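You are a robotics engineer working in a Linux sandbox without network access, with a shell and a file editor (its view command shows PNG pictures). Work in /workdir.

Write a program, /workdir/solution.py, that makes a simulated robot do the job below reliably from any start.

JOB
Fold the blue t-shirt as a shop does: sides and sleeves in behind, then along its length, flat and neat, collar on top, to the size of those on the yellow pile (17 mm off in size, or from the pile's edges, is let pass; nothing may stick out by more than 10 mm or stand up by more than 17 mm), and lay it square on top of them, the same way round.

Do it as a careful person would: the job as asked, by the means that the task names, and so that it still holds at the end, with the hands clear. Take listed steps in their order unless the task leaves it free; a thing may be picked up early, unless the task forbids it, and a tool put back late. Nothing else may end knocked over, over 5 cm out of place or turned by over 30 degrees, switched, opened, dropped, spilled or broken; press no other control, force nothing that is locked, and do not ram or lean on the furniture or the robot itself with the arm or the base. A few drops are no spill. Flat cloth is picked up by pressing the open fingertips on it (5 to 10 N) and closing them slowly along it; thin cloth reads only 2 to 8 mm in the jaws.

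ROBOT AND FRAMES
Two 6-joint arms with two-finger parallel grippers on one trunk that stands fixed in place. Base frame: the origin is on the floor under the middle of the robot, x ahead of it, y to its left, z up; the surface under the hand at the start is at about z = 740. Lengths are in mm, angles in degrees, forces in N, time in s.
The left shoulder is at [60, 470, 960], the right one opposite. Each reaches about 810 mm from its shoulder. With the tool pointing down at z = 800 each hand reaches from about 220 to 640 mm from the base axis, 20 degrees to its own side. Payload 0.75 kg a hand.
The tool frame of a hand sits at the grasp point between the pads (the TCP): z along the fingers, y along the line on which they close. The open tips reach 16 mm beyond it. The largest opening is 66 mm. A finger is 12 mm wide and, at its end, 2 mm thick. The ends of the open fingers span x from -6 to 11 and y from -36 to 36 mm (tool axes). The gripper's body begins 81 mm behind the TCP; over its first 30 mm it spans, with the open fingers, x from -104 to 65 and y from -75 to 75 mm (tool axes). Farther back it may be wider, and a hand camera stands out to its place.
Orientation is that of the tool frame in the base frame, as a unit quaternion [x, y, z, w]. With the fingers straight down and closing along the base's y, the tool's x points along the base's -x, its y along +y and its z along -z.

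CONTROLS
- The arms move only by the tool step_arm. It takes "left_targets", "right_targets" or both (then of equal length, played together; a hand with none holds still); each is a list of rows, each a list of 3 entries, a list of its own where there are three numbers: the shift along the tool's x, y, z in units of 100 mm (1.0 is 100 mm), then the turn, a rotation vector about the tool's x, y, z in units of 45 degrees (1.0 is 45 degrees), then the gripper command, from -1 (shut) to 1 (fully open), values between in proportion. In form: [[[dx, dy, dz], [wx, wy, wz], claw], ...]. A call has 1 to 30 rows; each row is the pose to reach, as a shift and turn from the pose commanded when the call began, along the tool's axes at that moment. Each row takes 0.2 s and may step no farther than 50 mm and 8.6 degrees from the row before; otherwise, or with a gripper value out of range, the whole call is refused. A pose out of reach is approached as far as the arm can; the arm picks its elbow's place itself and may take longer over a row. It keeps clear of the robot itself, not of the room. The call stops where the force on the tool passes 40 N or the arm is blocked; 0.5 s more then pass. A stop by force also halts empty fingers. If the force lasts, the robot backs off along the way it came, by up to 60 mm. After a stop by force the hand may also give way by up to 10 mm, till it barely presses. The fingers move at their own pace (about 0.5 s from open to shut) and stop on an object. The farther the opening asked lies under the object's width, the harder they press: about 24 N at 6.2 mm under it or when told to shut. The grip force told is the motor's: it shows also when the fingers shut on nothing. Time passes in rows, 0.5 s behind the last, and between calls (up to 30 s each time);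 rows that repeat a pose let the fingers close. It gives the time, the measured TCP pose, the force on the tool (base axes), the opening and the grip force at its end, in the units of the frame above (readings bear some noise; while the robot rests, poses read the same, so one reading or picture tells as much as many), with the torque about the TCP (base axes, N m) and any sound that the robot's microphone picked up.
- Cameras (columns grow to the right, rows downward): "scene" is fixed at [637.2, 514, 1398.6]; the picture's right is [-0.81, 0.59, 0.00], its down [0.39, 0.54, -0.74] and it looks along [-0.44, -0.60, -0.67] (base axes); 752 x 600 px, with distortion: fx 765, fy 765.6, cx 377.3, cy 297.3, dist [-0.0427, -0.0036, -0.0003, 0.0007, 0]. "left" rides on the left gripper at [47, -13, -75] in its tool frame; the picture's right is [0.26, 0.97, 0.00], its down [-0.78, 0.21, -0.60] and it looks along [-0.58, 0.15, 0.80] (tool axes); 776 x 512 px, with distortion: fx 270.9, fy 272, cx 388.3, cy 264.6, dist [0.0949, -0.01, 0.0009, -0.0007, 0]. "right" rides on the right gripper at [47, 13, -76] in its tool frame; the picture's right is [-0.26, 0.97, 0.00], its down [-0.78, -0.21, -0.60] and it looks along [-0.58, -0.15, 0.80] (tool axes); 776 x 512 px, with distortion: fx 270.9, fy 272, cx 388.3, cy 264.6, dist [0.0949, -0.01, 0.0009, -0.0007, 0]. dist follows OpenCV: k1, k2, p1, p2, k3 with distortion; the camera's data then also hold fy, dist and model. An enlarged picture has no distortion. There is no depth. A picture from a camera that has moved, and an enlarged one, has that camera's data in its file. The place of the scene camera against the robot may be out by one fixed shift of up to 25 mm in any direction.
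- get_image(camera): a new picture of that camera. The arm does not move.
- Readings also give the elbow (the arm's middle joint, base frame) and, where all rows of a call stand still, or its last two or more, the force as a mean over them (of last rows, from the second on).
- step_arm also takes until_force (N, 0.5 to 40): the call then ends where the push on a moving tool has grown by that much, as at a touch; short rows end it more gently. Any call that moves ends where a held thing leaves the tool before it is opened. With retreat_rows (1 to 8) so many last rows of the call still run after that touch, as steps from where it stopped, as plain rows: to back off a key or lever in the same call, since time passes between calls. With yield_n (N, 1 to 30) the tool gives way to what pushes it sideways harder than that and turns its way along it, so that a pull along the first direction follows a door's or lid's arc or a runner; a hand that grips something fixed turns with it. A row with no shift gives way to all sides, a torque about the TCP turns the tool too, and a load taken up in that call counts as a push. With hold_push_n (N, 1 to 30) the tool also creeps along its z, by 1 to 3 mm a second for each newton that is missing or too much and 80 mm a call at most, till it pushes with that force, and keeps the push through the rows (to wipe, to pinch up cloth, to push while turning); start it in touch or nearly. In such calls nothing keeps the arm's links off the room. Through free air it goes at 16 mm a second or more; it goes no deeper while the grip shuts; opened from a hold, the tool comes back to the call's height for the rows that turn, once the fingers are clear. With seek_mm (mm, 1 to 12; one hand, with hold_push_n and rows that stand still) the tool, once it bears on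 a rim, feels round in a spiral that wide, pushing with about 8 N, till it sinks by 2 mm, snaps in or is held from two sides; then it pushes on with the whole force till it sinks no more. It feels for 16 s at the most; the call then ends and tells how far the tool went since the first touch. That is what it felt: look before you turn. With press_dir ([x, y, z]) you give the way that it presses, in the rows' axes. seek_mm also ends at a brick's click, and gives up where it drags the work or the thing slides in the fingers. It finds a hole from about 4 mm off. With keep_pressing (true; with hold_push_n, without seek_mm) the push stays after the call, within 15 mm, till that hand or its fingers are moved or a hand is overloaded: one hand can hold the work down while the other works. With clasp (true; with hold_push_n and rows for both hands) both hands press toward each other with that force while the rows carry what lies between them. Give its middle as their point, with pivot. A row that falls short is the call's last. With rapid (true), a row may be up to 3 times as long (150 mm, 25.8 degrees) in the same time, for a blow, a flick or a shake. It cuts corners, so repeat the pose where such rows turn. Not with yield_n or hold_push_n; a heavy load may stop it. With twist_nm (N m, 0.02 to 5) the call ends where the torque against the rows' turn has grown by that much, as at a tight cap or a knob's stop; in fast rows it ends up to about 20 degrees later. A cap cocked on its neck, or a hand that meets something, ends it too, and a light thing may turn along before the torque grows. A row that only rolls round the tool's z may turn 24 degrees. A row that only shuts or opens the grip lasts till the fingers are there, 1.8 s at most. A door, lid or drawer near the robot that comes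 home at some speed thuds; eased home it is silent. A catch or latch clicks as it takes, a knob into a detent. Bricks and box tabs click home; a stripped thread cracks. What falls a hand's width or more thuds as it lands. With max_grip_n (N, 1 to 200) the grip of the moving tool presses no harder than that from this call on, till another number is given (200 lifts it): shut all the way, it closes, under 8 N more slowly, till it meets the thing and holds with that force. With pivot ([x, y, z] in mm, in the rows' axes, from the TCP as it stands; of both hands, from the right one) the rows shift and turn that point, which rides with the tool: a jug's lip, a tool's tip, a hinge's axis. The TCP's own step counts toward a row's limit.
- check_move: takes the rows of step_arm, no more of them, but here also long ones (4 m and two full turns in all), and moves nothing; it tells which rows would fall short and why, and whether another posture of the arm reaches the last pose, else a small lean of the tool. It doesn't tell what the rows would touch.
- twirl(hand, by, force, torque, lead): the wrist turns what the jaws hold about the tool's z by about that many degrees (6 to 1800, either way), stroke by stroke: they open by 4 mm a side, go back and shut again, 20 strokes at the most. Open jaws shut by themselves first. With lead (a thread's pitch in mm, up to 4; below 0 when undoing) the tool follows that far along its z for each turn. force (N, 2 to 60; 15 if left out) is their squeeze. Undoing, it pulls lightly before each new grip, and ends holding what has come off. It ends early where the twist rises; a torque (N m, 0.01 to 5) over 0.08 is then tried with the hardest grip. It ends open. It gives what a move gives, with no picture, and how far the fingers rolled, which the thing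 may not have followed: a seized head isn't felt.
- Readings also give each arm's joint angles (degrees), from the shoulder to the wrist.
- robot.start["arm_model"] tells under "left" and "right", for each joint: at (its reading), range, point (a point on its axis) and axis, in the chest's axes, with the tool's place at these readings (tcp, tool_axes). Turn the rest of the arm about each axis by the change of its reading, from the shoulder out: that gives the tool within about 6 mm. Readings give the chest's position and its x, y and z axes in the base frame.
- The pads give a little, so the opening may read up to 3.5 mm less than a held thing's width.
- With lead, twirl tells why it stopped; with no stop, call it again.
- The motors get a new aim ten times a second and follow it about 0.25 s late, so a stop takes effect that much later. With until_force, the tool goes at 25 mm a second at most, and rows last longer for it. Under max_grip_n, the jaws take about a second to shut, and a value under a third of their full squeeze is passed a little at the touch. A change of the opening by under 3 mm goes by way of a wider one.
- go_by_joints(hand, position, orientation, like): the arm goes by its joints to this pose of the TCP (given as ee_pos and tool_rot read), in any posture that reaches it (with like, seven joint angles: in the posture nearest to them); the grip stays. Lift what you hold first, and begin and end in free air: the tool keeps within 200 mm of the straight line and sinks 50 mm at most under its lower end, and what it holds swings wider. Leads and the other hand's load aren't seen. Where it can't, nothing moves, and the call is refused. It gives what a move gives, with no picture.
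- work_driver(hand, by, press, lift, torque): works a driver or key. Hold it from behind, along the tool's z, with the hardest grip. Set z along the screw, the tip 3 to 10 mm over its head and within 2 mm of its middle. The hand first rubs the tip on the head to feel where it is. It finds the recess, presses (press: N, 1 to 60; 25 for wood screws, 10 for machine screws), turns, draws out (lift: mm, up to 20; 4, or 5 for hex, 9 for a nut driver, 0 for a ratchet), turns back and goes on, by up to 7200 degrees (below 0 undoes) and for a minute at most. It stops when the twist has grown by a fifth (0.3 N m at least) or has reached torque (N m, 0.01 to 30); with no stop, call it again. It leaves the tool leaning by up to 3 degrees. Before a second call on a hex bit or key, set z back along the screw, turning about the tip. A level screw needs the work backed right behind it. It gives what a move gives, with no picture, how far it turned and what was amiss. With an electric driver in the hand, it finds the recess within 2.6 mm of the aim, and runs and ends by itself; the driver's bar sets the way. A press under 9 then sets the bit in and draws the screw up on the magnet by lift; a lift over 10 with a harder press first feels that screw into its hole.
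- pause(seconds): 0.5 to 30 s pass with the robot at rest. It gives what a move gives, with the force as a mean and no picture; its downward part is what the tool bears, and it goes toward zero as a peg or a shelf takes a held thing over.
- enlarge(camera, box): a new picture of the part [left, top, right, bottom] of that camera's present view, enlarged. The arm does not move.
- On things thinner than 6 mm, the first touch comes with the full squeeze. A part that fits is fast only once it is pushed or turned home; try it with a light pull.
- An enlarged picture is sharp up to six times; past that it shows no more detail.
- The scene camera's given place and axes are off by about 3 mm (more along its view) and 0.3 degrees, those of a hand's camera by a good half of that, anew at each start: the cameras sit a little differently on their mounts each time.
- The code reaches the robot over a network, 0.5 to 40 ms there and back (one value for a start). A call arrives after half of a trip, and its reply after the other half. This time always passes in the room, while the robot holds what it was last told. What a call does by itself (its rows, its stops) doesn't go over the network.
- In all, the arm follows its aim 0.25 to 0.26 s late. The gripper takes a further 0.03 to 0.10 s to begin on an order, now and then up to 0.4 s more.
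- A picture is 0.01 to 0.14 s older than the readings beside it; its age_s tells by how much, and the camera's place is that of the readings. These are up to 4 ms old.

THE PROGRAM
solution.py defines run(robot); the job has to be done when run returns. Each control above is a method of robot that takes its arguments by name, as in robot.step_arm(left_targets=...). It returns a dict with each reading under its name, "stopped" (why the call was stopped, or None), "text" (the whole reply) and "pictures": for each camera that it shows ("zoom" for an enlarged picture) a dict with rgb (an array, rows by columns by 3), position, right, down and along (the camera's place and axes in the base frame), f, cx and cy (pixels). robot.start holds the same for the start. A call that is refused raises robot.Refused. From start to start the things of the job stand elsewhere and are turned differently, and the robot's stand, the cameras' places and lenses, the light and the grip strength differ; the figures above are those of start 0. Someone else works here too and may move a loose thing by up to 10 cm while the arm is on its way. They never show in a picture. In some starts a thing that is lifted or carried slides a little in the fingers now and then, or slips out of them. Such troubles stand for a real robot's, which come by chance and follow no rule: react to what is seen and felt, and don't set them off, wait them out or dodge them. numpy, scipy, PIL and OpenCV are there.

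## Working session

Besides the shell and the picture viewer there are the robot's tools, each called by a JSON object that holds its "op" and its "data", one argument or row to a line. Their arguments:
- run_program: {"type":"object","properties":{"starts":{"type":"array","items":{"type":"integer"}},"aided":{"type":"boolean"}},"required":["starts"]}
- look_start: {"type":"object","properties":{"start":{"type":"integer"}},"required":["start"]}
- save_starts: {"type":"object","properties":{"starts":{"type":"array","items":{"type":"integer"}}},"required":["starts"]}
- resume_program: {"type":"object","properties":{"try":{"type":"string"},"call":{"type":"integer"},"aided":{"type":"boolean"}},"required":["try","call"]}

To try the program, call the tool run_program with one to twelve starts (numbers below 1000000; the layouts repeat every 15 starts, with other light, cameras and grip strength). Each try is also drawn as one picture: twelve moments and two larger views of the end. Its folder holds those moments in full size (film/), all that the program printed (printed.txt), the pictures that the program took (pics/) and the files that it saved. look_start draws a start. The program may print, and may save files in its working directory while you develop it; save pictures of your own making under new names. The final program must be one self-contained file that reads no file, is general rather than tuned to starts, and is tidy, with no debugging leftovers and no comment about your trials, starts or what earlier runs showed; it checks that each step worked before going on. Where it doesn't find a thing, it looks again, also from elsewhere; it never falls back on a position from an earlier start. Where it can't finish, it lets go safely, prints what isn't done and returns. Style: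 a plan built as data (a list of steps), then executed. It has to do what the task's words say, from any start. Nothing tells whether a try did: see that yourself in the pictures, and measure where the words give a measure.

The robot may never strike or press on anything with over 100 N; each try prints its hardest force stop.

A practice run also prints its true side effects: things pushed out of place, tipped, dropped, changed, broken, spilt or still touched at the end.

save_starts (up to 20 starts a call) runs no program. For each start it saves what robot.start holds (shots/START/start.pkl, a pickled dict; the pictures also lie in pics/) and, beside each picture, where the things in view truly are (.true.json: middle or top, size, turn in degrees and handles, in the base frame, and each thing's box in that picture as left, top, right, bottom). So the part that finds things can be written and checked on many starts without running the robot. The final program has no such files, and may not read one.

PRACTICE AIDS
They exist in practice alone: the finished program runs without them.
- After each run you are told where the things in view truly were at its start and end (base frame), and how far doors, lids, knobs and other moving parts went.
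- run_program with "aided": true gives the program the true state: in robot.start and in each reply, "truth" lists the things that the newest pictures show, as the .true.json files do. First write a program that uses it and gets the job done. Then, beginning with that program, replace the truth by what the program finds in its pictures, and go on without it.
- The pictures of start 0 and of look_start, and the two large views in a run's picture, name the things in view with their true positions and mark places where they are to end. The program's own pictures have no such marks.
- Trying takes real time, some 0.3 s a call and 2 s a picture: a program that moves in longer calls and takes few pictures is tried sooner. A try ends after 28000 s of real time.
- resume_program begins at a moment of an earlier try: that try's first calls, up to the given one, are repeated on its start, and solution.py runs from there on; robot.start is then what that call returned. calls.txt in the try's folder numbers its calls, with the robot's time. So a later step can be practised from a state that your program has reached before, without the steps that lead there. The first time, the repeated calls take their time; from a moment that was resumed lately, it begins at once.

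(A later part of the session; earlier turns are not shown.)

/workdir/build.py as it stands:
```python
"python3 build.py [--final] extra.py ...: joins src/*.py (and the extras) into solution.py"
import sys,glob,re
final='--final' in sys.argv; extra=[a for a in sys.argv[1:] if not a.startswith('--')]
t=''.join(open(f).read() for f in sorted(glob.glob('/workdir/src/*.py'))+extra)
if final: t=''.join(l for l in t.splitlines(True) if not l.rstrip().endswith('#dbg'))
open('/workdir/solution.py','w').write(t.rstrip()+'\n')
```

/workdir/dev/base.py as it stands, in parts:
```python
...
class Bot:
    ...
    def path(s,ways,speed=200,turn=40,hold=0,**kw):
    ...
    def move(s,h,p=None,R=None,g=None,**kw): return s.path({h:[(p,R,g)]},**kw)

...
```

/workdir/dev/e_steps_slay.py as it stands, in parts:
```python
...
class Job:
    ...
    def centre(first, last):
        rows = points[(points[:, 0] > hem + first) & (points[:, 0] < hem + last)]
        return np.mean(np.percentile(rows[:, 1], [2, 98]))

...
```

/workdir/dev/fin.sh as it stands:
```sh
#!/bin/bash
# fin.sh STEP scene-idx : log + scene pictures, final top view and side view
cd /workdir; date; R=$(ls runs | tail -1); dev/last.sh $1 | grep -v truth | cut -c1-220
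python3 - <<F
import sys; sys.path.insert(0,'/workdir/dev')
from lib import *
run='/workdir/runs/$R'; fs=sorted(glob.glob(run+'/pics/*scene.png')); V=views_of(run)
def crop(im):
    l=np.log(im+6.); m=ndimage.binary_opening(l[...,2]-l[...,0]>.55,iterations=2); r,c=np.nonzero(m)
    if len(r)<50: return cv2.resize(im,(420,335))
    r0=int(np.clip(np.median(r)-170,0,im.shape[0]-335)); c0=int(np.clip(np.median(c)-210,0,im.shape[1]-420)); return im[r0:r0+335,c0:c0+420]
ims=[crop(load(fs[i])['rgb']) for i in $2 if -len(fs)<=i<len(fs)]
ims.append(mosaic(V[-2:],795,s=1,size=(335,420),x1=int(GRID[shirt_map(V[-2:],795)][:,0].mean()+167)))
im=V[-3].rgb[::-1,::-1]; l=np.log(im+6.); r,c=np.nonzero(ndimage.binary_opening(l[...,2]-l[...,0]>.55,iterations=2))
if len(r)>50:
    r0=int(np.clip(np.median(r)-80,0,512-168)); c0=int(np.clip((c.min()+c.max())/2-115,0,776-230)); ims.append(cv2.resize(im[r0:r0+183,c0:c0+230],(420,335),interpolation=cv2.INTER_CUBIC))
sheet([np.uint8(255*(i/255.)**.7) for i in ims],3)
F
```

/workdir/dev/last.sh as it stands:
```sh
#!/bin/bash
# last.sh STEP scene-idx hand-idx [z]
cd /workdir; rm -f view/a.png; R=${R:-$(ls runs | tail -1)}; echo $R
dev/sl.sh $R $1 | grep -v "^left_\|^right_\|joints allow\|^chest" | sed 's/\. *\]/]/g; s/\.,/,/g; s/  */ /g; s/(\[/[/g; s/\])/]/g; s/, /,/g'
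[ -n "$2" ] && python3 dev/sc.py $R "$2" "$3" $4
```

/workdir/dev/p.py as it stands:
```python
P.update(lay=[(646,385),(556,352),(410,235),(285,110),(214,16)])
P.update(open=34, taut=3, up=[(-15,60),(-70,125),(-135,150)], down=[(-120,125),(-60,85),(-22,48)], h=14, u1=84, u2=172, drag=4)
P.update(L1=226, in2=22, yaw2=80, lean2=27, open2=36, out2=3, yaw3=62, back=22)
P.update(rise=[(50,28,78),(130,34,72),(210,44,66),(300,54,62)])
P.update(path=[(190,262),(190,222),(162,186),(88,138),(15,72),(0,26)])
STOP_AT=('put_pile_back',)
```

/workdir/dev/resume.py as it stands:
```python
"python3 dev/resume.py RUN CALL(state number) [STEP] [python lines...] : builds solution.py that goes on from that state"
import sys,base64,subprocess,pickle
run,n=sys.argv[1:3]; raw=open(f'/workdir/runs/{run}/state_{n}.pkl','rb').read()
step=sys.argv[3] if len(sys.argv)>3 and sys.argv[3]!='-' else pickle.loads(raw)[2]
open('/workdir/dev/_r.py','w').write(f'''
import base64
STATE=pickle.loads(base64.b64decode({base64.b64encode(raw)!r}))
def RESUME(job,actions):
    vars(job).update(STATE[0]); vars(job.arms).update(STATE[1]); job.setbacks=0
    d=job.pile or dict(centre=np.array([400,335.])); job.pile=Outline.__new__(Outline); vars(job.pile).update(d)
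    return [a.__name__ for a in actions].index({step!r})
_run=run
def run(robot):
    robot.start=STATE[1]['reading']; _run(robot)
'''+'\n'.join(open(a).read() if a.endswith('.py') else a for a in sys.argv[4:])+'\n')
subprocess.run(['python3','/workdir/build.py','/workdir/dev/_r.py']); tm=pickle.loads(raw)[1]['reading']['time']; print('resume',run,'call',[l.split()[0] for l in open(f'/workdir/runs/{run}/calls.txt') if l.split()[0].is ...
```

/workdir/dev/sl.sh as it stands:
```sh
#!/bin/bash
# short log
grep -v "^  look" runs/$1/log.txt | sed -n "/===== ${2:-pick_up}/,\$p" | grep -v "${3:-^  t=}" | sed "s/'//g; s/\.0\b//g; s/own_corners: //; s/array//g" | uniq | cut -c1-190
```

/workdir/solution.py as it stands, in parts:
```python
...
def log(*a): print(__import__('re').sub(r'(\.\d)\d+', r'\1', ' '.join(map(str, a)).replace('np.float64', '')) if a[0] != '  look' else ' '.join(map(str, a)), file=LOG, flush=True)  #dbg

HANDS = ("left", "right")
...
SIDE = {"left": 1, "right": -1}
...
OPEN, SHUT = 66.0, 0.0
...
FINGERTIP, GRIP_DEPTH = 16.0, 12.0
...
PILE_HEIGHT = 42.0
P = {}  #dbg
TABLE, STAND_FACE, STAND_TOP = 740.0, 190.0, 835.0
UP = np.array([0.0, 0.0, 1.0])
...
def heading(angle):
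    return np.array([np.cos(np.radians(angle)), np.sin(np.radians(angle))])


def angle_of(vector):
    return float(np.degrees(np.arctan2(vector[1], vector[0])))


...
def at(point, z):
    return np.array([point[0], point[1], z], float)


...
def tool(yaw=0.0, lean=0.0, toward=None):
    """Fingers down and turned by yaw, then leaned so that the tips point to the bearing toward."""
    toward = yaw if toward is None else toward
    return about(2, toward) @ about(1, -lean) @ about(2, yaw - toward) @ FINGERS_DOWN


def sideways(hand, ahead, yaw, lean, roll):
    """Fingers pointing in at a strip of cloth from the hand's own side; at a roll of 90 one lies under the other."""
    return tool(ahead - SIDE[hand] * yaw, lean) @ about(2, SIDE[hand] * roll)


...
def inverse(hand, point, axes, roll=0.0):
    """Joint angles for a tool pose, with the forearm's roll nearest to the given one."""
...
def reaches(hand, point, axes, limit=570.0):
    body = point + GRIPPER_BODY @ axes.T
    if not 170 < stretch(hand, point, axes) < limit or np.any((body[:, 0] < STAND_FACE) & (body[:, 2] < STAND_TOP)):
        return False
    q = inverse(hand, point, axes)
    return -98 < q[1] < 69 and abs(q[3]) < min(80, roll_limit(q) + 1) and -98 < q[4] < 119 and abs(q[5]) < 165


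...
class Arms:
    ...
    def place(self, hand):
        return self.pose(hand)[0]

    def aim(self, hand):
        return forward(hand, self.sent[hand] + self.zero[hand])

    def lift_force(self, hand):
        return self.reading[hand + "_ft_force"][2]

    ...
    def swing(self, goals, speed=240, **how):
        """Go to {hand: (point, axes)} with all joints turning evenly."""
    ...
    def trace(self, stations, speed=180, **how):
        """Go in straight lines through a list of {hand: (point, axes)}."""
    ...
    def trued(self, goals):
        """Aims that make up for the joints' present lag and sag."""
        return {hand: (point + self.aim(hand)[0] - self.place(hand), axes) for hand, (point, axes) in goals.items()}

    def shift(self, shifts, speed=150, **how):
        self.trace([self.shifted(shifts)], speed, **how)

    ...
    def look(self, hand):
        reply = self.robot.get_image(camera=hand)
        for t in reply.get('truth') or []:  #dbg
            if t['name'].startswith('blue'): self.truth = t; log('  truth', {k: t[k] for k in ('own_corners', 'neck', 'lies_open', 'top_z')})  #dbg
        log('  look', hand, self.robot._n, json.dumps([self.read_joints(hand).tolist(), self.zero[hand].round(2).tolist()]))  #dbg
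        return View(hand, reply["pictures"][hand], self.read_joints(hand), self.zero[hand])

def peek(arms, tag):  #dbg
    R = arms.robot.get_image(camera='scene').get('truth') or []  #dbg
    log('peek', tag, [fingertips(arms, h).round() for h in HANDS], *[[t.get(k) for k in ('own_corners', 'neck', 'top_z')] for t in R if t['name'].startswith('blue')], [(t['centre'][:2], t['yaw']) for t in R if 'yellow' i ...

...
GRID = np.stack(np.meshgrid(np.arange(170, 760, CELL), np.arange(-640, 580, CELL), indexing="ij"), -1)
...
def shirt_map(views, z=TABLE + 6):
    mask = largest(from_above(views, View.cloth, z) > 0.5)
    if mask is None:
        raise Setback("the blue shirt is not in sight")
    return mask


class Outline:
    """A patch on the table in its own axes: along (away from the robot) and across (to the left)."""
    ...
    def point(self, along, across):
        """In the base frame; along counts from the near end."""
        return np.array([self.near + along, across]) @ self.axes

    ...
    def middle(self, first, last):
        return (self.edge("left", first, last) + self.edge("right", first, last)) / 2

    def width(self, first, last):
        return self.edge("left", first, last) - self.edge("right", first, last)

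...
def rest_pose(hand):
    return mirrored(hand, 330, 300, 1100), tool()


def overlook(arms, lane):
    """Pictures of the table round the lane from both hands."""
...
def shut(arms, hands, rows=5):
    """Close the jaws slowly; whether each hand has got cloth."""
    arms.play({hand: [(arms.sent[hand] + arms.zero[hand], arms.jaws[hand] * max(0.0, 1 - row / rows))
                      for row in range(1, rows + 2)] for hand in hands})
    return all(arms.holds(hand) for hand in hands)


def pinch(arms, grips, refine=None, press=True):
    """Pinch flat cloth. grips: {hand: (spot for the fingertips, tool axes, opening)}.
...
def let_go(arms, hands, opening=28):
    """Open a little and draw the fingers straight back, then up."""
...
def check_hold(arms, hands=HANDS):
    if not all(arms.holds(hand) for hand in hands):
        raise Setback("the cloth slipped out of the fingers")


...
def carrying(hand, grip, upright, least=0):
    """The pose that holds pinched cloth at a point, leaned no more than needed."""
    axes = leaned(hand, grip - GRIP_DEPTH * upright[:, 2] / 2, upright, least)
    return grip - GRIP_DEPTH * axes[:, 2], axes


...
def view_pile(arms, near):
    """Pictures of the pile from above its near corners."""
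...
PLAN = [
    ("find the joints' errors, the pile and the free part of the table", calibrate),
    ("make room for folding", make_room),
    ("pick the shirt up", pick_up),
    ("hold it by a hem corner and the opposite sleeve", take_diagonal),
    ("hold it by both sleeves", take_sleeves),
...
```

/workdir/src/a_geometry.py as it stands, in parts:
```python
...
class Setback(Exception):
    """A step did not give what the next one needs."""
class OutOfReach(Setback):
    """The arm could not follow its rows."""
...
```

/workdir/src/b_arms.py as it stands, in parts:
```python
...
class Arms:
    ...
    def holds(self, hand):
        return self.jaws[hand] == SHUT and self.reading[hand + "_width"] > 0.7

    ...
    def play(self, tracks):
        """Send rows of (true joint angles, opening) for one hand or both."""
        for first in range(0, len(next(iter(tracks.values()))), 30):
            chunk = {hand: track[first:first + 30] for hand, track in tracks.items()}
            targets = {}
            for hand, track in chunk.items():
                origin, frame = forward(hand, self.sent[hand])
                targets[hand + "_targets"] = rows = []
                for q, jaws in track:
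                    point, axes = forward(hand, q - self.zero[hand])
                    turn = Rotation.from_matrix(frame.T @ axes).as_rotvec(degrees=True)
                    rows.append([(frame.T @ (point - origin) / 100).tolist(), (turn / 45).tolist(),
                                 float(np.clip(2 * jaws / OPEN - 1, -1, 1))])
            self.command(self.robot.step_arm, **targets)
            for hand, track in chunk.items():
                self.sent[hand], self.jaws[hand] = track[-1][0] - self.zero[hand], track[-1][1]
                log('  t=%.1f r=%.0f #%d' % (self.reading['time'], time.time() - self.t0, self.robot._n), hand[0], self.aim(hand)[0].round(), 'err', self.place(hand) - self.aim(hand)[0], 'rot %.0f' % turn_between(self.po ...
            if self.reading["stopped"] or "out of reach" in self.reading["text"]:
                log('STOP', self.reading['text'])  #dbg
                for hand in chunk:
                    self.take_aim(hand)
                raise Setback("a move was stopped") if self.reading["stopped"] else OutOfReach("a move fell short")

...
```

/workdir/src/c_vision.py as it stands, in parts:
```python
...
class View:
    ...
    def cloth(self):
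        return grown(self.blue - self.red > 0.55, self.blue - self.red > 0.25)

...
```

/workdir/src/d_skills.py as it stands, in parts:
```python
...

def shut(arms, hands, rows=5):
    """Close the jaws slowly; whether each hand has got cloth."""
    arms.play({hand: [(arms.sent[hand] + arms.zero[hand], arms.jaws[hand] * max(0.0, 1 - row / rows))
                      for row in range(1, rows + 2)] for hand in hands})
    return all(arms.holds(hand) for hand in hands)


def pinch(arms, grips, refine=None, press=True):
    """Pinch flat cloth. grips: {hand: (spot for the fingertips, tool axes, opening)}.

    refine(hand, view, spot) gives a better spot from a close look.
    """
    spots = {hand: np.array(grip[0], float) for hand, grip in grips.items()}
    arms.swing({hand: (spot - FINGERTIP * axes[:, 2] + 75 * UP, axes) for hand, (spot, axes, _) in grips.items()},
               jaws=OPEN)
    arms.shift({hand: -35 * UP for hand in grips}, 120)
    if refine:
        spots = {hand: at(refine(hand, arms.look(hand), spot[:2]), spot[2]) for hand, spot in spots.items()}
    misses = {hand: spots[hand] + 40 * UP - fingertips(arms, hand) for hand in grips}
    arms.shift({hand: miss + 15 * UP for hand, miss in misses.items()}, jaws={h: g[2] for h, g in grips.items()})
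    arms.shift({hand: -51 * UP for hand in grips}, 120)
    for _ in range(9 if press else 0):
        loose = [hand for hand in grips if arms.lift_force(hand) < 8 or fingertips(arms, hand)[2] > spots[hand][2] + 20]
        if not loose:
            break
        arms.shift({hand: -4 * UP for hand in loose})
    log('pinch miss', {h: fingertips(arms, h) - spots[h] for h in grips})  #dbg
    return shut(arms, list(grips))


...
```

View /workdir/view/a.png

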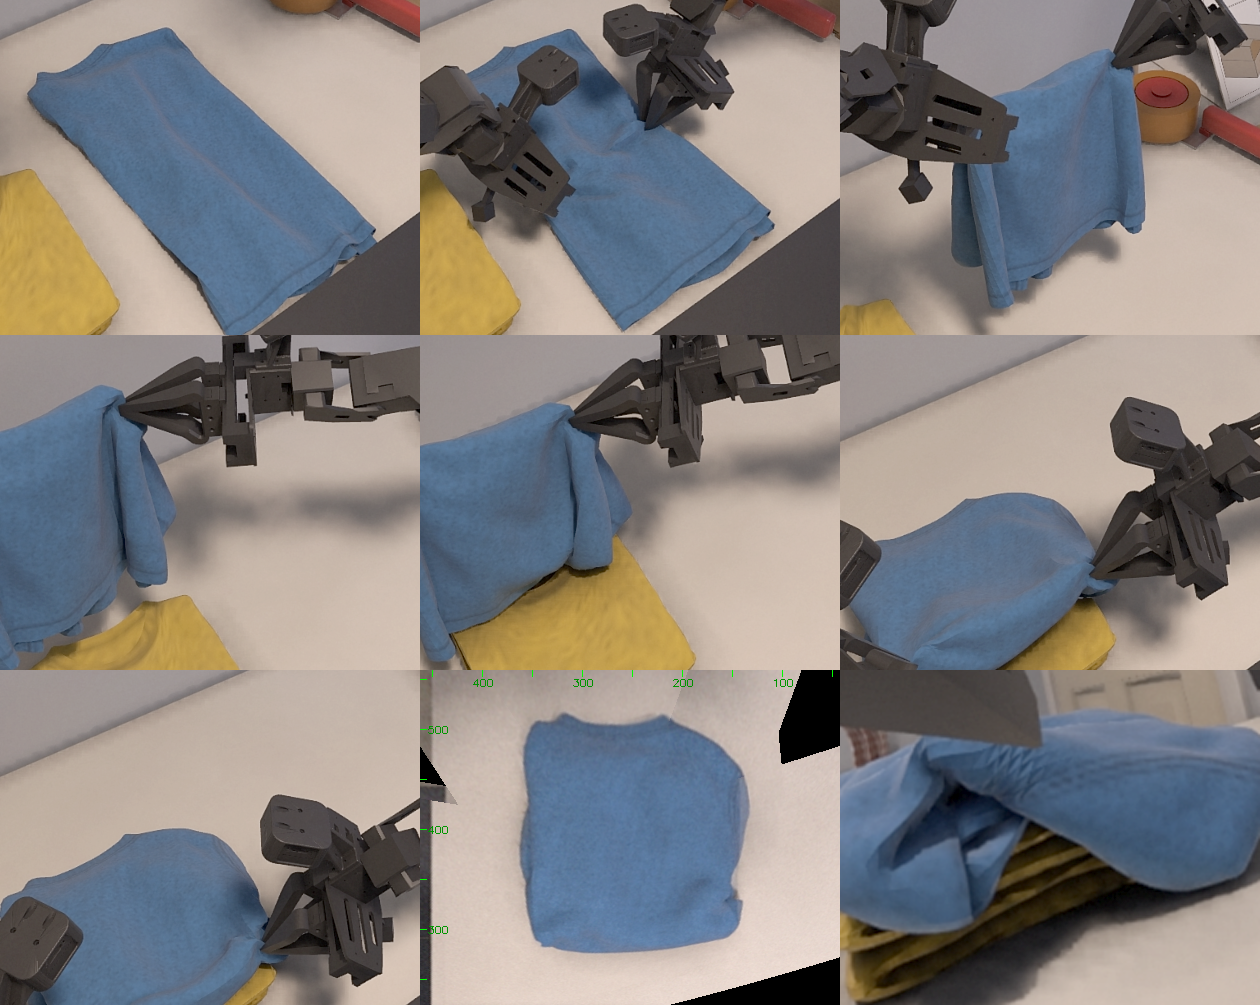

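```bash
cd /workdir && ls old; grep -n "def scoop" -A42 old/src_0300/d_skills.py; grep -n "scoop" -B12 -A30 old/src_0300/e_steps.py | sed -n 1,110p; ls *.md dev/*.md 2>/dev/null
```

```text
src_0100
src_0230
src_0300
src_0450
src_0600
src_X2
src_Xfold
src_Y
src_Y2
162:def scoop(arms, edges, axes, depth, opening):
163-    """Take both side edges with one finger under each. A fingertip that leads on the table sticks, so it hovers."""
164-    def pose(hand, inward, z):
165-        fingers = axes[hand]
166-        lower = FINGERTIP * fingers[:, 2] - np.sign(fingers[2, 1]) * (opening / 2 + 2) * fingers[:, 1]
167-        return at(edges[hand] + inward * heading(angle_of(fingers[:, 2])), z) - lower, fingers
168-
169-    arms.swing({hand: pose(hand, -25, TABLE + 100) for hand in HANDS}, jaws=opening)
170-    arms.trace([{hand: pose(hand, -19, TABLE + 22) for hand in HANDS}], 120)
171-    sag = {hand: arms.aim(hand)[0] - arms.place(hand) for hand in HANDS}
172-    arms.trace([{hand: (pose(hand, -16, TABLE + 6)[0] + sag[hand], axes[hand]) for hand in HANDS}], 60)
173-    for _ in range(7):
174-        loose = [hand for hand in HANDS if arms.lift_force(hand) < 8]
175-        if not loose:
176-            break
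177-        arms.shift({hand: -3 * UP for hand in loose})
178-    touch = {hand: arms.place(hand)[2] for hand in HANDS}
179-    for deeper, hover in ((0, 4), (7, 3), (14, 2)):
180-        hands = [hand for hand in HANDS if not arms.holds(hand)]
181-        if hands:
182-            arms.trace([{hand: (at(pose(hand, inward, 0)[0], touch[hand] + hover + rise) + sag[hand], axes[hand])
183-                         for hand in hands} for inward, rise in ((-16, 3), (-8, 0))], 60, jaws=opening)
184-            arms.shift({hand: (depth + deeper + 8) * at(heading(angle_of(axes[hand][:, 2])), 0) for hand in hands}, 50)
185-            log('scoop', {h: (arms.place(h) - pose(h, 0, TABLE)[0], arms.place(h)[2] - touch[h], arms.lift_force(h)) for h in hands}); peek(arms, 'scooped')  #dbg
186-            shut(arms, hands)
187-            log('widths', [arms.reading[h + '_width'] for h in HANDS])  #dbg
188-    check_hold(arms)
189-
190-
191-def view_pile(arms, near):
192-    """Pictures of the pile from above its near corners."""
193-    views = []
194-    for aside in (-75, 45):
195-        point = np.array([np.clip(near[0] - 70, 300, 440), near[1] + aside, 1140])
196-        arms.swing({"left": (point, leaned("left", point, tool()))}, jaws=OPEN)
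197-        views.append(arms.look("left"))
198-    return views
199-
200-
201-def push_pile(arms, centre, ahead, shift):
202-    """Slide the pile with the open fingertips, pushing at its foot and through its middle."""
203-    way = angle_of(shift)
204-    normal = way - wrap(way - ahead, 90)
```

```bash
cd /workdir && grep -l "scoop(" old/*/e_steps.py; for d in src_0230 src_0100; do grep -n "scoop(" -B10 -A34 old/$d/e_steps.py | cut -c1-200 | head -90; done; grep -l "^scoop" runs/*/log.txt | tr '\n' ' '; grep -h "lean2\|open2" old/*/p.py 2>/dev/null | head
```

```text
old/src_0230/e_steps.py
old/src_Xfold/e_steps.py
old/src_Y/e_steps.py
220-
221-
222-def fold_length(job):
223-    """Lift the shoulders, which draws the hem clear of the wall, and turn them over onto the hem."""
224-    arms, strip = job.arms, survey(job, TABLE + 8)
225-    job.ahead = strip.straighten((40, 80), (240, 340))
226-    peek(arms, 'strip')  #dbg
227-    grip = P['s1']
228-    line, half = strip.middle(grip - 4, grip + 8), strip.width(grip - 4, grip + 8) / 2
229-    log('strip', strip.near, strip.size, strip.ahead, 'widths', [strip.width(a, a + 20) for a in range(30, 390, 50)], 'middles', [strip.middle(a, a + 20) for a in range(30, 390, 50)])  #dbg
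230:    scoop(arms, {hand: strip.point(grip, line + SIDE[hand] * half) for hand in HANDS},
231-          {hand: sideways(hand, job.ahead, 80, 55, 58) for hand in HANDS}, P["d1"], 50)
232-
233-    def station(along, height, lean, roll):
234-        return {hand: held(at(strip.point(along, line + SIDE[hand] * (half - P['in1'])), TABLE + height),
235-                           sideways(hand, job.ahead, 80 - along / 40, lean, roll)) for hand in HANDS}
236-
237-    end = P['land']
238-    arms.trace([station(grip, 65, 55, 58), station(grip - 5, 105, 58, 50), station(grip - 28, 122, 60, 40)], 100)
239-    peek(arms, 'lifted')  #dbg
240-    arms.trace([station(grip + 10, 125, 60, 15), station(grip + 100, 110, 60, -30), station(grip + 180, 100, 58, -55)], 100)
241-    peek(arms, 'mid')  #dbg
242-    arms.trace([station(end - 12, 88, 55, -60), station(end, 58, 55, -70)], 100)
243-    check_hold(arms)
244-    peek(arms, 'laid')  #dbg
245-    let_go(arms, HANDS, 36)
246-
247-
248-def find_pile(job):
249-    job.pile = pile_outline(view_pile(job.arms, job.pile.centre))
250-    log('pile', job.pile.centre, job.pile.ahead, job.pile.size); peek(job.arms, 'pile')  #dbg
251-    return job.pile
252-
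253-
254-def move_pile(job, shift):
255-    before = job.pile.centre
256-    push_pile(job.arms, before, job.pile.ahead, shift)
257-    job.pile_shift = job.pile_shift + find_pile(job).centre - before
258-
259-
260-def draw_pile_near(job):
261-    """Slide the pile to where the right hand, too, can lay the packet on it."""
262-    for _ in range(2):
263-        pile = find_pile(job) if not _ else job.pile
264-        reach = pile.centre + np.array([PACKET[0] / 2 - P['s2'], -65]) @ pile.axes - SHOULDER["right"][:2]
--
267-        move_pile(job, (760 - length(reach)) / (reach @ pile.axes[1] / length(reach)) * pile.axes[1])
268-
269-
270-def lay_on_pile(job):
271-    arms, pile = job.arms, job.pile
272-    packet = Outline(shirt_map(overlook(arms, job.centre), TABLE + 22))
273-    grip = packet.size[0] - P['s2']
274-    line, half = packet.middle(grip - 6, grip + 6), packet.width(grip - 6, grip + 6) / 2
275-    log('packet', packet.centre, packet.ahead, packet.size, 'widths', [packet.width(a, a + 10) for a in range(20, 200, 40)], 'middles', [packet.middle(a, a + 10) for a in range(20, 200, 40)]); pee
276-    if P.get('stop'): return  #dbg
277:    scoop(arms, {hand: packet.point(grip, line + SIDE[hand] * half) for hand in HANDS},
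278-          {hand: sideways(hand, packet.ahead, 78, 52, -80) for hand in HANDS}, P['d2'], OPEN)
279-    spread = half - P['in2']
280-
281-    def station(middle, ahead, z, roll, leans):
282-        return {hand: held(at(middle + SIDE[hand] * spread * heading(ahead + 90), z), sideways(hand, ahead, 72, lean, roll))
283-                for hand, lean in zip(HANDS, leans)}
284-
285-    arms.trace([station(packet.point(grip - back, line), packet.ahead, TABLE + height, roll, leans)
286-                for back, height, roll, leans in ((5, 65, -75, (52, 54)), (40, 130, -62, (52, 68)), (100, 205, -50, (50, 76)))], 100)
287-    goal = pile.centre + (packet.size[0] / 2 - P['s2']) * pile.axes[0]
288-
289-    def over(back, height, roll):
290-        return station(goal - back * pile.axes[0], pile.ahead, TABLE + PILE_HEIGHT + height, roll, (45, 58 + height / 10))
291-
292-    arms.trace([over(122, 175, -50)], 120)
293-    check_hold(arms)
294-    peek(arms, 'over')  #dbg
295-    arms.trace([over(112, 128, -48), over(60, 98, -48), over(8, 72, -50)], 80)
296-    last = over(0, 36, -82)
297-    arms.trace([{hand: (point + arms.aim(hand)[0] - arms.place(hand), axes) for hand, (point, axes) in last.items()}], 50)
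298-    log('miss', {h: arms.place(h) - last[h][0] for h in HANDS}); peek(arms, 'laid')  #dbg
299-    let_go(arms, HANDS, 50)
300-    arms.swing({"right": rest_pose("right")})
301-    done = Outline(shirt_map(view_pile(arms, pile.centre), TABLE + PILE_HEIGHT + 18), pile.ahead)  #dbg
302-    log('done', done.centre - pile.centre, done.size); peek(arms, 'done')  #dbg
303-
304-
305-def put_pile_back(job):
306-    if length(job.pile_shift) > 12:
307-        push_pile(job.arms, job.pile.centre, job.pile.ahead, -job.pile_shift)
308-        view_pile(job.arms, job.pile.centre - job.pile_shift); peek(job.arms, 'back')  #dbg
runs/051_start7/log.txt runs/053_start7/log.txt runs/055_start7/log.txt runs/056_start7/log.txt runs/058_start7/log.txt runs/059_start7/log.txt runs/060_start7/log.txt runs/061_start7/log.txt runs/062_start7/log.txt runs/063_start7/log.txt runs/064_start7/log.txt runs/065_start7/log.txt runs/067_start7/log.txt 
```

```bash
cd /workdir && for r in 058 059 060 061 062 063 064 065 067; do echo "== $r"; dev/sl.sh ${r}_start7 lay_on_pile | grep "^packet\|^widths\|^done\|peek done\|peek packet\|SETBACK" | sed 's/\. *\]/]/g; s/\.,/,/g; s/  */ /g; s/(\[/[/g; s/\])/]/g; s/, /,/g' | cut -c1-170; done; grep -h "P.update" runs/065_start7/solution.py runs/067_start7/solution.py 2>/dev/null | head; ls runs/065_start7
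```

```text
== 058
== 059
== 060
== 061
packet [494.6 -25.4] -4.332305908203125 [215.6 228.4] widths [188.36931901713865,214.5971930714593,214.8993569602473,196.79970643971532,192.660053700624] middles [17.3139
peek packet [[ 298,135,1151],[ 297,-198,1156]] [[[544,-13,759],[557,33,766],[457,94,755],[462,-124,741]],[605,-11,742],785] [[391,245],-90)]
widths [4.2,4.9]
done [-13. 7] [246. 232]
peek done [[ 319,283,1118],[ 334,-298,1078]] [[[367,147,776],[442,293,789],[367,366,774],[369,142,764]],[495,253,784],826] [[391,245],-90)]
== 062
== 063
packet [509.1 -23.6] -0.7 [208.8 200.9] widths [196,194,190.1,190,182] middles [-16.5,-15,-16.5,-20,-25.5]
peek packet [[ 298,136,1151],[ 296,-199,1157]] [[[579,-17,758],[608,46,742],[484,57,784],[471,-91,755]],[598,1,762],798] [[400,269],-90)]
widths [7.5,5.8]
done [-4. -1] [190. 220]
peek done [[ 329,308,1117],[ 328,-298,1078]] [[[398,249,785],[444,352,783],[363,358,817],[358,191,799]],[484,273,783],840] [[399,269],-90)]
== 064
packet [344.9 -13.6] -2.8 [217.5 206.3] widths [182.2,194.3,200.2,198.5,192.3] middles [-1.7,0.1,5.1,2.3,-0.7]
peek packet [[ 295,134,1153],[ 295,-201,1154]] [[[271,-39,747],[291,44,759],[370,64,752],[336,-48,755]],[253,-4,742],801,None] [[401,259],-92)]
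widths [3.7,6.6]
done [-18.7 -13.6] [255.9 221.7]
peek done [[ 330,297,1117],[ 333,-298,1079]] [[[503,222,813],[494,331,786],[274,210,747],[389,244,786]],[369,159,814],852,None] [[385,250],-79)]
== 065
packet [334.8 -9.6] -0.8 [221.8 212.1] widths [162,208,204,198,188.1] middles [6.6,-3.8,-7.2,-9.6,-12.1]
peek packet [[ 295,134,1148],[ 296,-200,1155]] [[[237,-61,754],[228,70,746],[367,64,753],[337,-51,759]],[254,-6,742],785,[[235,78,746],[261,-106,747],[4
widths [4.8,8.7]
done [-29.2 -2.6] [287.3 216.2]
peek done [[ 331,295,1115],[ 331,-298,1077]] [[[519,177,804],[505,362,772],[274,270,741],[380,259,786]],[360,165,819],842,[[254,322,749],[241,205,743],[
== 067
packet [511.1 -23.3] -1.3 [213.4 199.8] widths [194.1,194.1,190.1,188.1,181.9] middles [-12.9,-9.9,-10.9,-13.1,-19.1]
peek packet [[ 298,135,1149],[ 297,-199,1156]] [[[579,-17,758],[608,46,742],[484,57,784],[471,-91,755]],[598,1,762],798] [[400,266],-91)]
widths [7.8,7.5]
done [-16. 7] [222. 224]
peek done [[ 327,308,1119],[ 333,-298,1077]] [[[468,264,800],[432,358,761],[337,370,813],[352,194,797]],[472,286,800],831] [[400,266],-90)]
P.update(lay=[(212,385),(300,350),(450,225),(580,95),(655,8)])
P.update(dx=-15, fold=dict(left=98,right=100), end=dict(left=30,right=16), in0=16, out=2, short=46, s2=60, d2=8, in2=22, lean2=36)
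P.update(path=[(140,200,10),(132,150,5),(80,125,-5),(20,75,-20),(0,38,-80)])
P.update(lay=[(212,385),(300,350),(450,225),(580,95),(655,8)])
P.update(dx=-15, fold=dict(left=98,right=100), end=dict(left=30,right=16), s1=36, d1=12, in1=7, land=358, s2=18, d2=8, in2=26, lean2=30)
P.update(path=[(175,235,12),(175,200,12),(150,175,20),(80,135,40),(15,70,65),(0,26,85)])
calls.txt
film
film.png
log.txt
pics
printed.txt
solution.py
state_1.pkl
state_21.pkl
state_37.pkl
state_73.pkl
```

```bash
cd /workdir && cat > dev/v1.py <<'E'
def scoop(arms, hand, edge, axes, depth, opening):
    def pose(inward, z):
        lower = FINGERTIP * axes[:, 2] - np.sign(axes[2, 1]) * (opening / 2 + 2) * axes[:, 1]
        return at(edge + inward * heading(angle_of(axes[:, 2])), z) - lower, axes
    arms.swing({hand: pose(-18, TABLE + 110)}, jaws=opening)
    arms.trace([{hand: pose(-14, TABLE + 24)}], 120)
    sag = arms.aim(hand)[0] - arms.place(hand)
    arms.trace([{hand: (pose(-12, TABLE + 6)[0] + sag, axes)}], 60)
    for _ in range(7):
        if arms.lift_force(hand) >= 8: break
        arms.shift({hand: -3 * UP})
    touch = arms.place(hand)[2]
    arms.trace([{hand: (at(pose(inward, 0)[0], touch + 3 + rise) + sag, axes)} for inward, rise in ((-12, 3), (-6, 0))], 60)
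    arms.shift({hand: (depth + 6) * at(heading(angle_of(axes[:, 2])), 0)}, 50)
    log('scoop', arms.place(hand) - pose(0, TABLE)[0], arms.place(hand)[2] - touch, arms.lift_force(hand)); peek(arms, 'scooped')
    shut(arms, [hand]); log('width', arms.reading[hand + '_width'])

def fold_length(job):
    arms = job.arms
    strip = Outline((np.abs(GRID[..., 0] - 422) < 215) & (np.abs(GRID[..., 1] - 4) < 93), 0)
    grip = strip.size[0] - P['L1']
    line, half = strip.middle(grip - 20, grip + 20), strip.width(grip - 20, grip + 20) / 2 - P['in2']
    pinch(arms, {hand: (at(strip.point(grip, line + SIDE[hand] * half), TABLE), sideways(hand, strip.ahead, P['yaw2'], P['lean2'], 0), P['open2']) for hand in HANDS})
    log('widths', [arms.reading[h + '_width'] for h in HANDS])
    check_hold(arms)
    def station(on, height):
        return {hand: carrying(hand, at(strip.point(grip + on, line + SIDE[hand] * (half + P['out2'])), TABLE + height), sideways(hand, strip.ahead, P['yaw3'], P['lean3'], 0)) for hand in HANDS}
    for k, part in enumerate(P['roll']):
        arms.trace([station(*s) for s in part], 110); peek(arms, 'roll%d' % k)
    check_hold(arms)
    let_go(arms, HANDS, 40)

def drag(job):
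    arms, pile = job.arms, job.pile
    packet = Outline(shirt_map(overlook(arms, job.line), TABLE + 20))
    log('packet', packet.centre, packet.ahead, packet.size, 'widths', [round(packet.width(a, a + 10)) for a in range(20, 200, 40)], 'middles', [round(packet.middle(a, a + 10)) for a in range(20, 200, 40)]); peek(arms, 'packet')
    arms.swing({'right': (np.array([packet.centre[0] - 20, packet.centre[1] - 230, 810]), tool(75, 55))}); arms.look('right'); arms.swing({'right': rest_pose('right')})
    mid = packet.size[0] / 2
    edge = packet.point(mid, packet.edge('left', mid - 10, mid + 10))
    scoop(arms, 'left', edge, sideways('left', packet.ahead, 90, P['lean4'], P['roll4']), P['d4'], OPEN)
    check_hold(arms, ['left'])
    start = arms.place('left')
    goal = pile.centre + (0, 4) + (start[:2] - packet.centre) @ packet.axes.T @ pile.axes
    def station(part, z, lean):
        return {'left': (at(start[:2] + part * (goal - start[:2]), TABLE + z), sideways('left', packet.ahead + part * (pile.ahead - packet.ahead), 90, lean, P['roll4']))}
    for k, part in enumerate(P['drag2']):
        arms.trace([arms.trued(station(*s)) for s in part], 80); peek(arms, 'drag%d' % k)
    let_go(arms, ['left'], 50)
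    arms.swing({'right': (np.array([pile.centre[0] - 60, pile.centre[1] - 240, 850]), tool(70, 62))}); arms.look('right'); arms.swing({'right': rest_pose('right')})
    done = Outline(shirt_map(view_pile(arms, pile.centre), TABLE + PILE_HEIGHT + 14), pile.ahead)
    log('done', done.centre - pile.centre, done.size); peek(arms, 'done')
P.update(L1=220, yaw3=72, lean3=32, roll=[[(35,55),(100,105),(175,120)],[(80,122),(-10,118)],[(-70,105),(-105,75)],[(-130,45),(-138,30)]])
P.update(lean4=40, roll4=-90, d4=12, drag2=[[(0,60,45),(.06,105,52),(.3,115,55)],[(.65,105,58)],[(.92,85,60),(1,66,60)]])
PLAN[:] = [('x', f) for f in (fold_length, drag)]
E
python3 dev/resume.py 083_start7 69 fold_length dev/p.py dev/v1.py; python3 - <<'E'
import sys; sys.path.insert(0,'/workdir')
import os; os.chdir('/tmp')
from solution import *
for roll in (-90,90):
  for p,l in (((400,85,765),40),((400,170,850),55),((400,340,806),60),((400,420,806),60),((524,340,806),60),((400,420,806),45)):
    a=sideways('left',0,90,l,roll); print(roll,p,reaches('left',np.array(p,float),a), inverse('left',np.array(p,float),a).round())
E
```

```text
resume 083_start7 call ['169', '170', '171'] fold_length
-90 (400, 85, 765) True [-37.  40. 101. -71.  33.  23.]
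-90 (400, 170, 850) False [-22.  26. 117. -82.  50.  43.]
-90 (400, 340, 806) True [  7.  33. 121. -70.  66.  63.]
-90 (400, 420, 806) True [ 20.  35. 117. -59.  72.  63.]
-90 (524, 340, 806) True [  5.  47.  90. -65.  72.  44.]
-90 (400, 420, 806) True [ 15.  27. 120. -52.  60.  53.]
90 (400, 85, 765) True [ -37.   40.  101.  -71.   33. -157.]
90 (400, 170, 850) False [ -22.   26.  117.  -82.   50. -137.]
90 (400, 340, 806) True [   7.   33.  121.  -70.   66. -117.]
90 (400, 420, 806) True [  20.   35.  117.  -59.   72. -117.]
90 (524, 340, 806) True [   5.   47.   90.  -65.   72. -136.]
90 (400, 420, 806) True [  15.   27.  120.  -52.   60. -127.]
```

{"op": "resume_program", "data": {
  "try": "083_start7",
  "call": 171,
  "aided": true
}}

```text
start 7: the program ran to its end; ended at 305 s after 13 calls; force stops 0; side effects: tee pile was pushed out of place; boat tee is still touched; picture: runs/085_start7/film.png
truly, at the start (base frame, mm): blue t-shirt middle [423.0, 50.0, 768.0], its own corners (two of the hem, then the upper outer ends) [[493.0, 16.0, 742.0], [396.0, 16.0, 741.0], [459.0, 129.0, 741.0], [460.0, 83.0, 777.0]], the middle of its top edge [447.0, 87.0, 769.0], 22% lying open; folded yellow t-shirt middle [399.0, 338.0, 771.0], turned -90.0 degrees; folded yellow t-shirt middle [409.0, 341.0, 750.0], turned -93.0 degrees; red tape gun middle [539.0, -306.0, 769.0], turned 10.0 degrees
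truly, at the end (base frame, mm): blue t-shirt middle [378.0, 11.0, 764.0], its own corners (two of the hem, then the upper outer ends) [[314.0, -38.0, 742.0], [316.0, 43.0, 753.0], [445.0, 72.0, 742.0], [441.0, 9.0, 750.0]], the middle of its top edge [506.0, 49.0, 742.0], 29% lying open; folded yellow t-shirt middle [399.0, 260.0, 771.0], turned -90.0 degrees; folded yellow t-shirt middle [410.0, 262.0, 750.0], turned -93.0 degrees; red tape gun middle [539.0, -306.0, 769.0], turned 10.0 degrees; brown carton left wall middle [345.0, -455.0, 749.0], turned to 2.0 degrees (shut 90.0, open 0.0); brown carton left bottom flap middle [255.0, -455.0, 749.0], turned to 0.0 degrees (shut 90.0, open 0.0); brown carton left top flap middle [435.0, -455.0, 749.0], turned to 0.0 degrees (shut 90.0, open 0.0); brown carton middle [345.0, -490.0, 742.0], turned -90.0 degrees; brown carton front bottom flap middle [251.0, -490.0, 742.0], turned to 0.0 degrees (shut 90.0, open 0.0)
truly, parts that move: brown carton left wall turns from 90 (shut) to 0 (open) degrees: 2 at the start, 2 to 2 on the way, 2 at the end; brown carton left bottom flap turns from 90 (shut) to 0 (open) degrees: 0 at the start, 0 to 0 on the way, 0 at the end; brown carton left top flap turns from 90 (shut) to 0 (open) degrees: 0 at the start, 0 to 0 on the way, 0 at the end; brown carton front bottom flap turns from 90 (shut) to 0 (open) degrees: 0 at the start, 0 to 0 on the way, 0 at the end; brown carton front top flap turns from 90 (shut) to 0 (open) degrees: 0 at the start, 0 to 0 on the way, 0 at the end
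x: the left hand does not reach [286.  80. 790.]
```

```bash
cd /workdir && dev/fin.sh fold_length "[0,1,2,4,6,7,8,9,10,11]"
```

```text
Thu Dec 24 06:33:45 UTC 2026
085_start7
===== fold_length call 1 t 281.7
pinch miss {left: [-2. ,-0.7,3.5],right: [-0.8,1.1,9.4]}
widths [7.5,6.1]
peek roll0 [[586,75,843],[588,-69,842]] [[[436,-52,741],[435,45,752],[578,74,741],[578,13,753]],[645,49,743],856] [[399,260],-90)]
peek roll1 [[406,79,835],[408,-70,839]] [[[372,-40,742],[375,46,753],[510,73,742],[505,11,750]],[577,47,742],849] [[399,260],-90)]
peek roll2 [[313,75,809],[313,-67,811]] [[[314,-38,742],[316,43,753],[445,72,742],[441,9,750]],[506,49,742],825] [[399,260],-90)]
SETBACK the left hand does not reach [286. 80. 790]
peek setback [[313,75,809],[313,-67,811]] [[[314,-38,742],[316,43,753],[445,72,742],[441,9,750]],[506,49,742],825] [[399,260],-90)]Traceback (most recent call last):
  File "<stdin>", line 9, in <module>
  File "<string>", line 489, in shirt_map
lib.Setback: the blue shirt is not in sight
```

View /workdir/view/a.png

```text
The path /workdir/view/a.png does not exist. Please provide a valid path.
```

```bash
cd /workdir && python3 dev/sc.py 085_start7 "[0,1,2]" ""
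```

```text
(no output)
```

View /workdir/view/a.png

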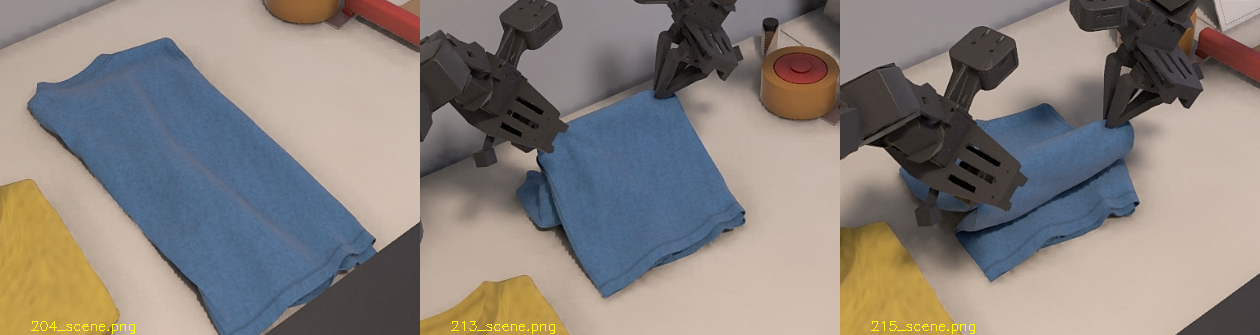

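```bash
cd /workdir && python3 - <<'E'
s=open('dev/v1.py').read()
s=s.replace("P.update(L1=220, yaw3=72, lean3=32, roll=[[(35,55),(100,105),(175,120)],[(80,122),(-10,118)],[(-70,105),(-105,75)],[(-130,45),(-138,30)]])","P.update(L1=248, yaw3=76, lean3=32, roll=[[(30,60),(85,125),(150,165)],[(150,168)],[(100,160),(40,130)],[(-10,85),(-50,40)],[(-72,18)]])")
s=s.replace("arms.trace([station(*s) for s in part], 110)","arms.trace([arms.trued(station(*s)) if k else station(*s) for s in part], 110)")
open('dev/v1.py','w').write(s)
E
python3 dev/resume.py 083_start7 69 fold_length dev/p.py dev/v1.py
```

```text
resume 083_start7 call ['169', '170', '171'] fold_length
```

{"op": "resume_program", "data": {
  "try": "083_start7",
  "call": 171,
  "aided": true
}}

```text
start 7: the program ran to its end; ended at 293 s after 9 calls; force stops 0; side effects: tee pile was pushed out of place; boat tee is still touched; picture: runs/086_start7/film.png
truly, at the start (base frame, mm): blue t-shirt middle [423.0, 50.0, 768.0], its own corners (two of the hem, then the upper outer ends) [[493.0, 16.0, 742.0], [396.0, 16.0, 741.0], [459.0, 129.0, 741.0], [460.0, 83.0, 777.0]], the middle of its top edge [447.0, 87.0, 769.0], 22% lying open; folded yellow t-shirt middle [399.0, 338.0, 771.0], turned -90.0 degrees; folded yellow t-shirt middle [409.0, 341.0, 750.0], turned -93.0 degrees; red tape gun middle [539.0, -306.0, 769.0], turned 10.0 degrees
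truly, at the end (base frame, mm): blue t-shirt middle [438.0, 12.0, 748.0], its own corners (two of the hem, then the upper outer ends) [[229.0, -48.0, 742.0], [230.0, 44.0, 751.0], [560.0, 71.0, 742.0], [559.0, 11.0, 754.0]], the middle of its top edge [624.0, 46.0, 742.0], 52% lying open; folded yellow t-shirt middle [399.0, 260.0, 771.0], turned -90.0 degrees; folded yellow t-shirt middle [410.0, 262.0, 750.0], turned -93.0 degrees; red tape gun middle [539.0, -306.0, 769.0], turned 10.0 degrees; brown carton left wall middle [345.0, -455.0, 749.0], turned to 2.0 degrees (shut 90.0, open 0.0); brown carton left top flap middle [435.0, -455.0, 749.0], turned to 0.0 degrees (shut 90.0, open 0.0); brown carton left bottom flap middle [255.0, -455.0, 749.0], turned to 0.0 degrees (shut 90.0, open 0.0); brown carton middle [345.0, -490.0, 742.0], turned -90.0 degrees; brown carton front top flap middle [439.0, -490.0, 742.0], turned to 0.0 degrees (shut 90.0, open 0.0); brown carton front bottom flap middle [251.0, -490.0, 742.0], turned to 0.0 degrees (shut 90.0, open 0.0)
truly, parts that move: brown carton left wall turns from 90 (shut) to 0 (open) degrees: 2 at the start, 2 to 2 on the way, 2 at the end; brown carton left bottom flap turns from 90 (shut) to 0 (open) degrees: 0 at the start, 0 to 0 on the way, 0 at the end; brown carton left top flap turns from 90 (shut) to 0 (open) degrees: 0 at the start, 0 to 0 on the way, 0 at the end; brown carton front bottom flap turns from 90 (shut) to 0 (open) degrees: 0 at the start, 0 to 0 on the way, 0 at the end; brown carton front top flap turns from 90 (shut) to 0 (open) degrees: 0 at the start, 0 to 0 on the way, 0 at the end
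x: a move fell short
```

```bash
cd /workdir && dev/fin.sh fold_length "[1,2,4,5,6,7,8,9,10]"
```

```text
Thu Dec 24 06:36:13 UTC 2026
086_start7
===== fold_length call 1 t 281.7
pinch miss {left: [0.1,1.6,3.7],right: [-0.1,0.5,8.6]}
STOP time: 291.4
stopped in row 4 (right hand): the held thing left the tool; the commanded pose is now the measured one
SETBACK a move fell short
peek setback [[389,73,744],[391,-63,750]] [[[229,-48,742],[230,44,751],[560,71,742],[559,11,754]],[624,46,742],772] [[399,260],-90)]Traceback (most recent call last):
  File "<stdin>", line 9, in <module>
  File "<string>", line 489, in shirt_map
lib.Setback: the blue shirt is not in sight
```

View /workdir/view/a.png

```text
The path /workdir/view/a.png does not exist. Please provide a valid path.
```

```bash
cd /workdir && tail -32 runs/086_start7/log.txt | cut -c1-220; grep -n "left the tool" runs/*/log.txt | cut -c1-150 | head -20
```

```text
  t=288.6 r=7 #5 l [388.  78. 762.] err [-0.2  4.7 -3.8] rot 1 w 36.0 F [-2.7, 4.0, 3.9] q [-44.  38. 100. -39.  25.  69.]
  t=288.6 r=7 #5 r [386. -70. 761.] err [ 2.2 -2.5  3.3] rot 0 w 35.9 F [-3.7, -5.9, 11.6] q [ 45.  39.  98.  38.  25. -67.]
  t=289.3 r=10 #6 l [388.  78. 758.] err [ 0.3  4.2 -0. ] rot 1 w 36.0 F [-2.4, 3.4, 9.9] q [-44.  38. 100. -39.  25.  69.]
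pinch miss {'left': array([0.1, 1.6, 3.7]), 'right': array([-0.1,  0.5,  8.6])}
  t=291.4 r=20 #7 l [388.  78. 758.] err [1.3 2.5 0.4] rot 0 w 6.5 F [0.3, -0.8, 2.8] q [-44.  38. 100. -39.  25.  69.]
  t=291.4 r=20 #7 r [386. -70. 761.] err [ 4.2 -0.1  4.2] rot 1 w 6.6 F [1.3, 0.7, 3.4] q [ 45.  39.  98.  38.  25. -67.]
STOP time: 291.4
left_ee_pos: [387.1, 80.5, 758.4]
left_tool_rot: [0.6, 0.7, -0.1, 0.1]
left_ft_force: [0.3, -0.8, 2.8]
left_mean force: [-2.1, 2.6, 7.6]
left_ft_torque: [0.0, 0.1, -0.0]
left_width: 6.5
left_grip_force: 2.7
left_joint angles: [44.2, 38.0, 0.0, 99.7, 37.3, 24.9, -69.7]
left_elbow: [226.1, 308.0, 1160.1]
right_ee_pos: [396.1, -67.6, 767.9]
right_tool_rot: [-0.5, 0.7, 0.1, 0.1]
right_ft_force: [1.3, 0.7, 3.4]
right_mean force: [-2.6, -3.5, 9.3]
right_ft_torque: [-0.0, 0.0, -0.0]
right_width: 6.6
right_grip_force: 3.6
right_joint angles: [44.1, 38.3, 0.0, 97.7, 41.0, 24.7, -65.1]
right_elbow: [227.0, -308.1, 1157.8]
left joints allow a turn about the tool's z of: [100.0, -240.0]
right joints allow a turn about the tool's z of: [240.0, -110.0]
chest position: [-0.2, 0.0, 959.7]
chest axes: [[1.0, 0.0, 0.0], [0.0, 1.0, 0.0], [-0.0, 0.0, 1.0]]
stopped in row 4 (right hand): the held thing left the tool; the commanded pose is now the measured one
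SETBACK a move fell short
peek setback [array([389.,  73., 744.]), array([391., -63., 750.])] [[[229.0, -48.0, 742.0], [230.0, 44.0, 751.0], [560.0, 71.0, 742.0], [559.0, 11.0, 754.0]], [624.0, 46.0, 742.0], 772.0] [([399.0, 260.0], -90.0)]
runs/005_start14/log.txt:38:      ['stops so far: 2, the hardest at 40 N', 'stopped in row 5 (right hand): the held thing left the tool; the commanded
runs/007_start14/log.txt:81:      ['stopped in row 14 (left hand): the held thing left the tool; the commanded pose is now the measured one'] stopped 
runs/081_start15/log.txt:141:stopped in row 1 (left hand): the held thing left the tool; the commanded pose is now the measured one
runs/086_start7/log.txt:37:stopped in row 4 (right hand): the held thing left the tool; the commanded pose is now the measured one
```

```bash
cd /workdir && python3 - <<'E'
s=open('src/d_skills.py').read()
old=s[s.index("def shut("):s.index("def pinch(")]
new='''def shut(arms, hands, rows=5):
    """Close the jaws slowly; whether each hand has got cloth. A layer that pops out of them stops the move."""
    for parts in (np.linspace(1, 0, rows + 1)[1:], [0, 0]):
        try:
            arms.play({hand: [(arms.sent[hand] + arms.zero[hand], arms.jaws[hand] * part) for part in (*parts, 0)]
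                       for hand in hands})
            break
        except Setback:
            continue
    return all(arms.holds(hand) for hand in hands)


'''
open('src/d_skills.py','w').write(s.replace(old,new))
s=open('src/b_arms.py').read()
s=s.replace('''                raise Setback("a move was stopped") if self.reading["stopped"] else OutOfReach("a move fell short")''','''                raise Setback("a move was stopped") if stopped else OutOfReach("a move fell short")''')
s=s.replace('''            if self.reading["stopped"] or "out of reach" in self.reading["text"]:''','''            stopped = self.reading["stopped"]
            if stopped or "out of reach" in self.reading["text"]:''')
s=s.replace("log('STOP', self.reading['text'])","log('STOP', stopped, [l for l in self.reading['text'].splitlines() if 'row' in l])")
open('src/b_arms.py','w').write(s)
E
python3 dev/resume.py 083_start7 69 fold_length dev/p.py dev/v1.py
```

```text
resume 083_start7 call ['169', '170', '171'] fold_length
```

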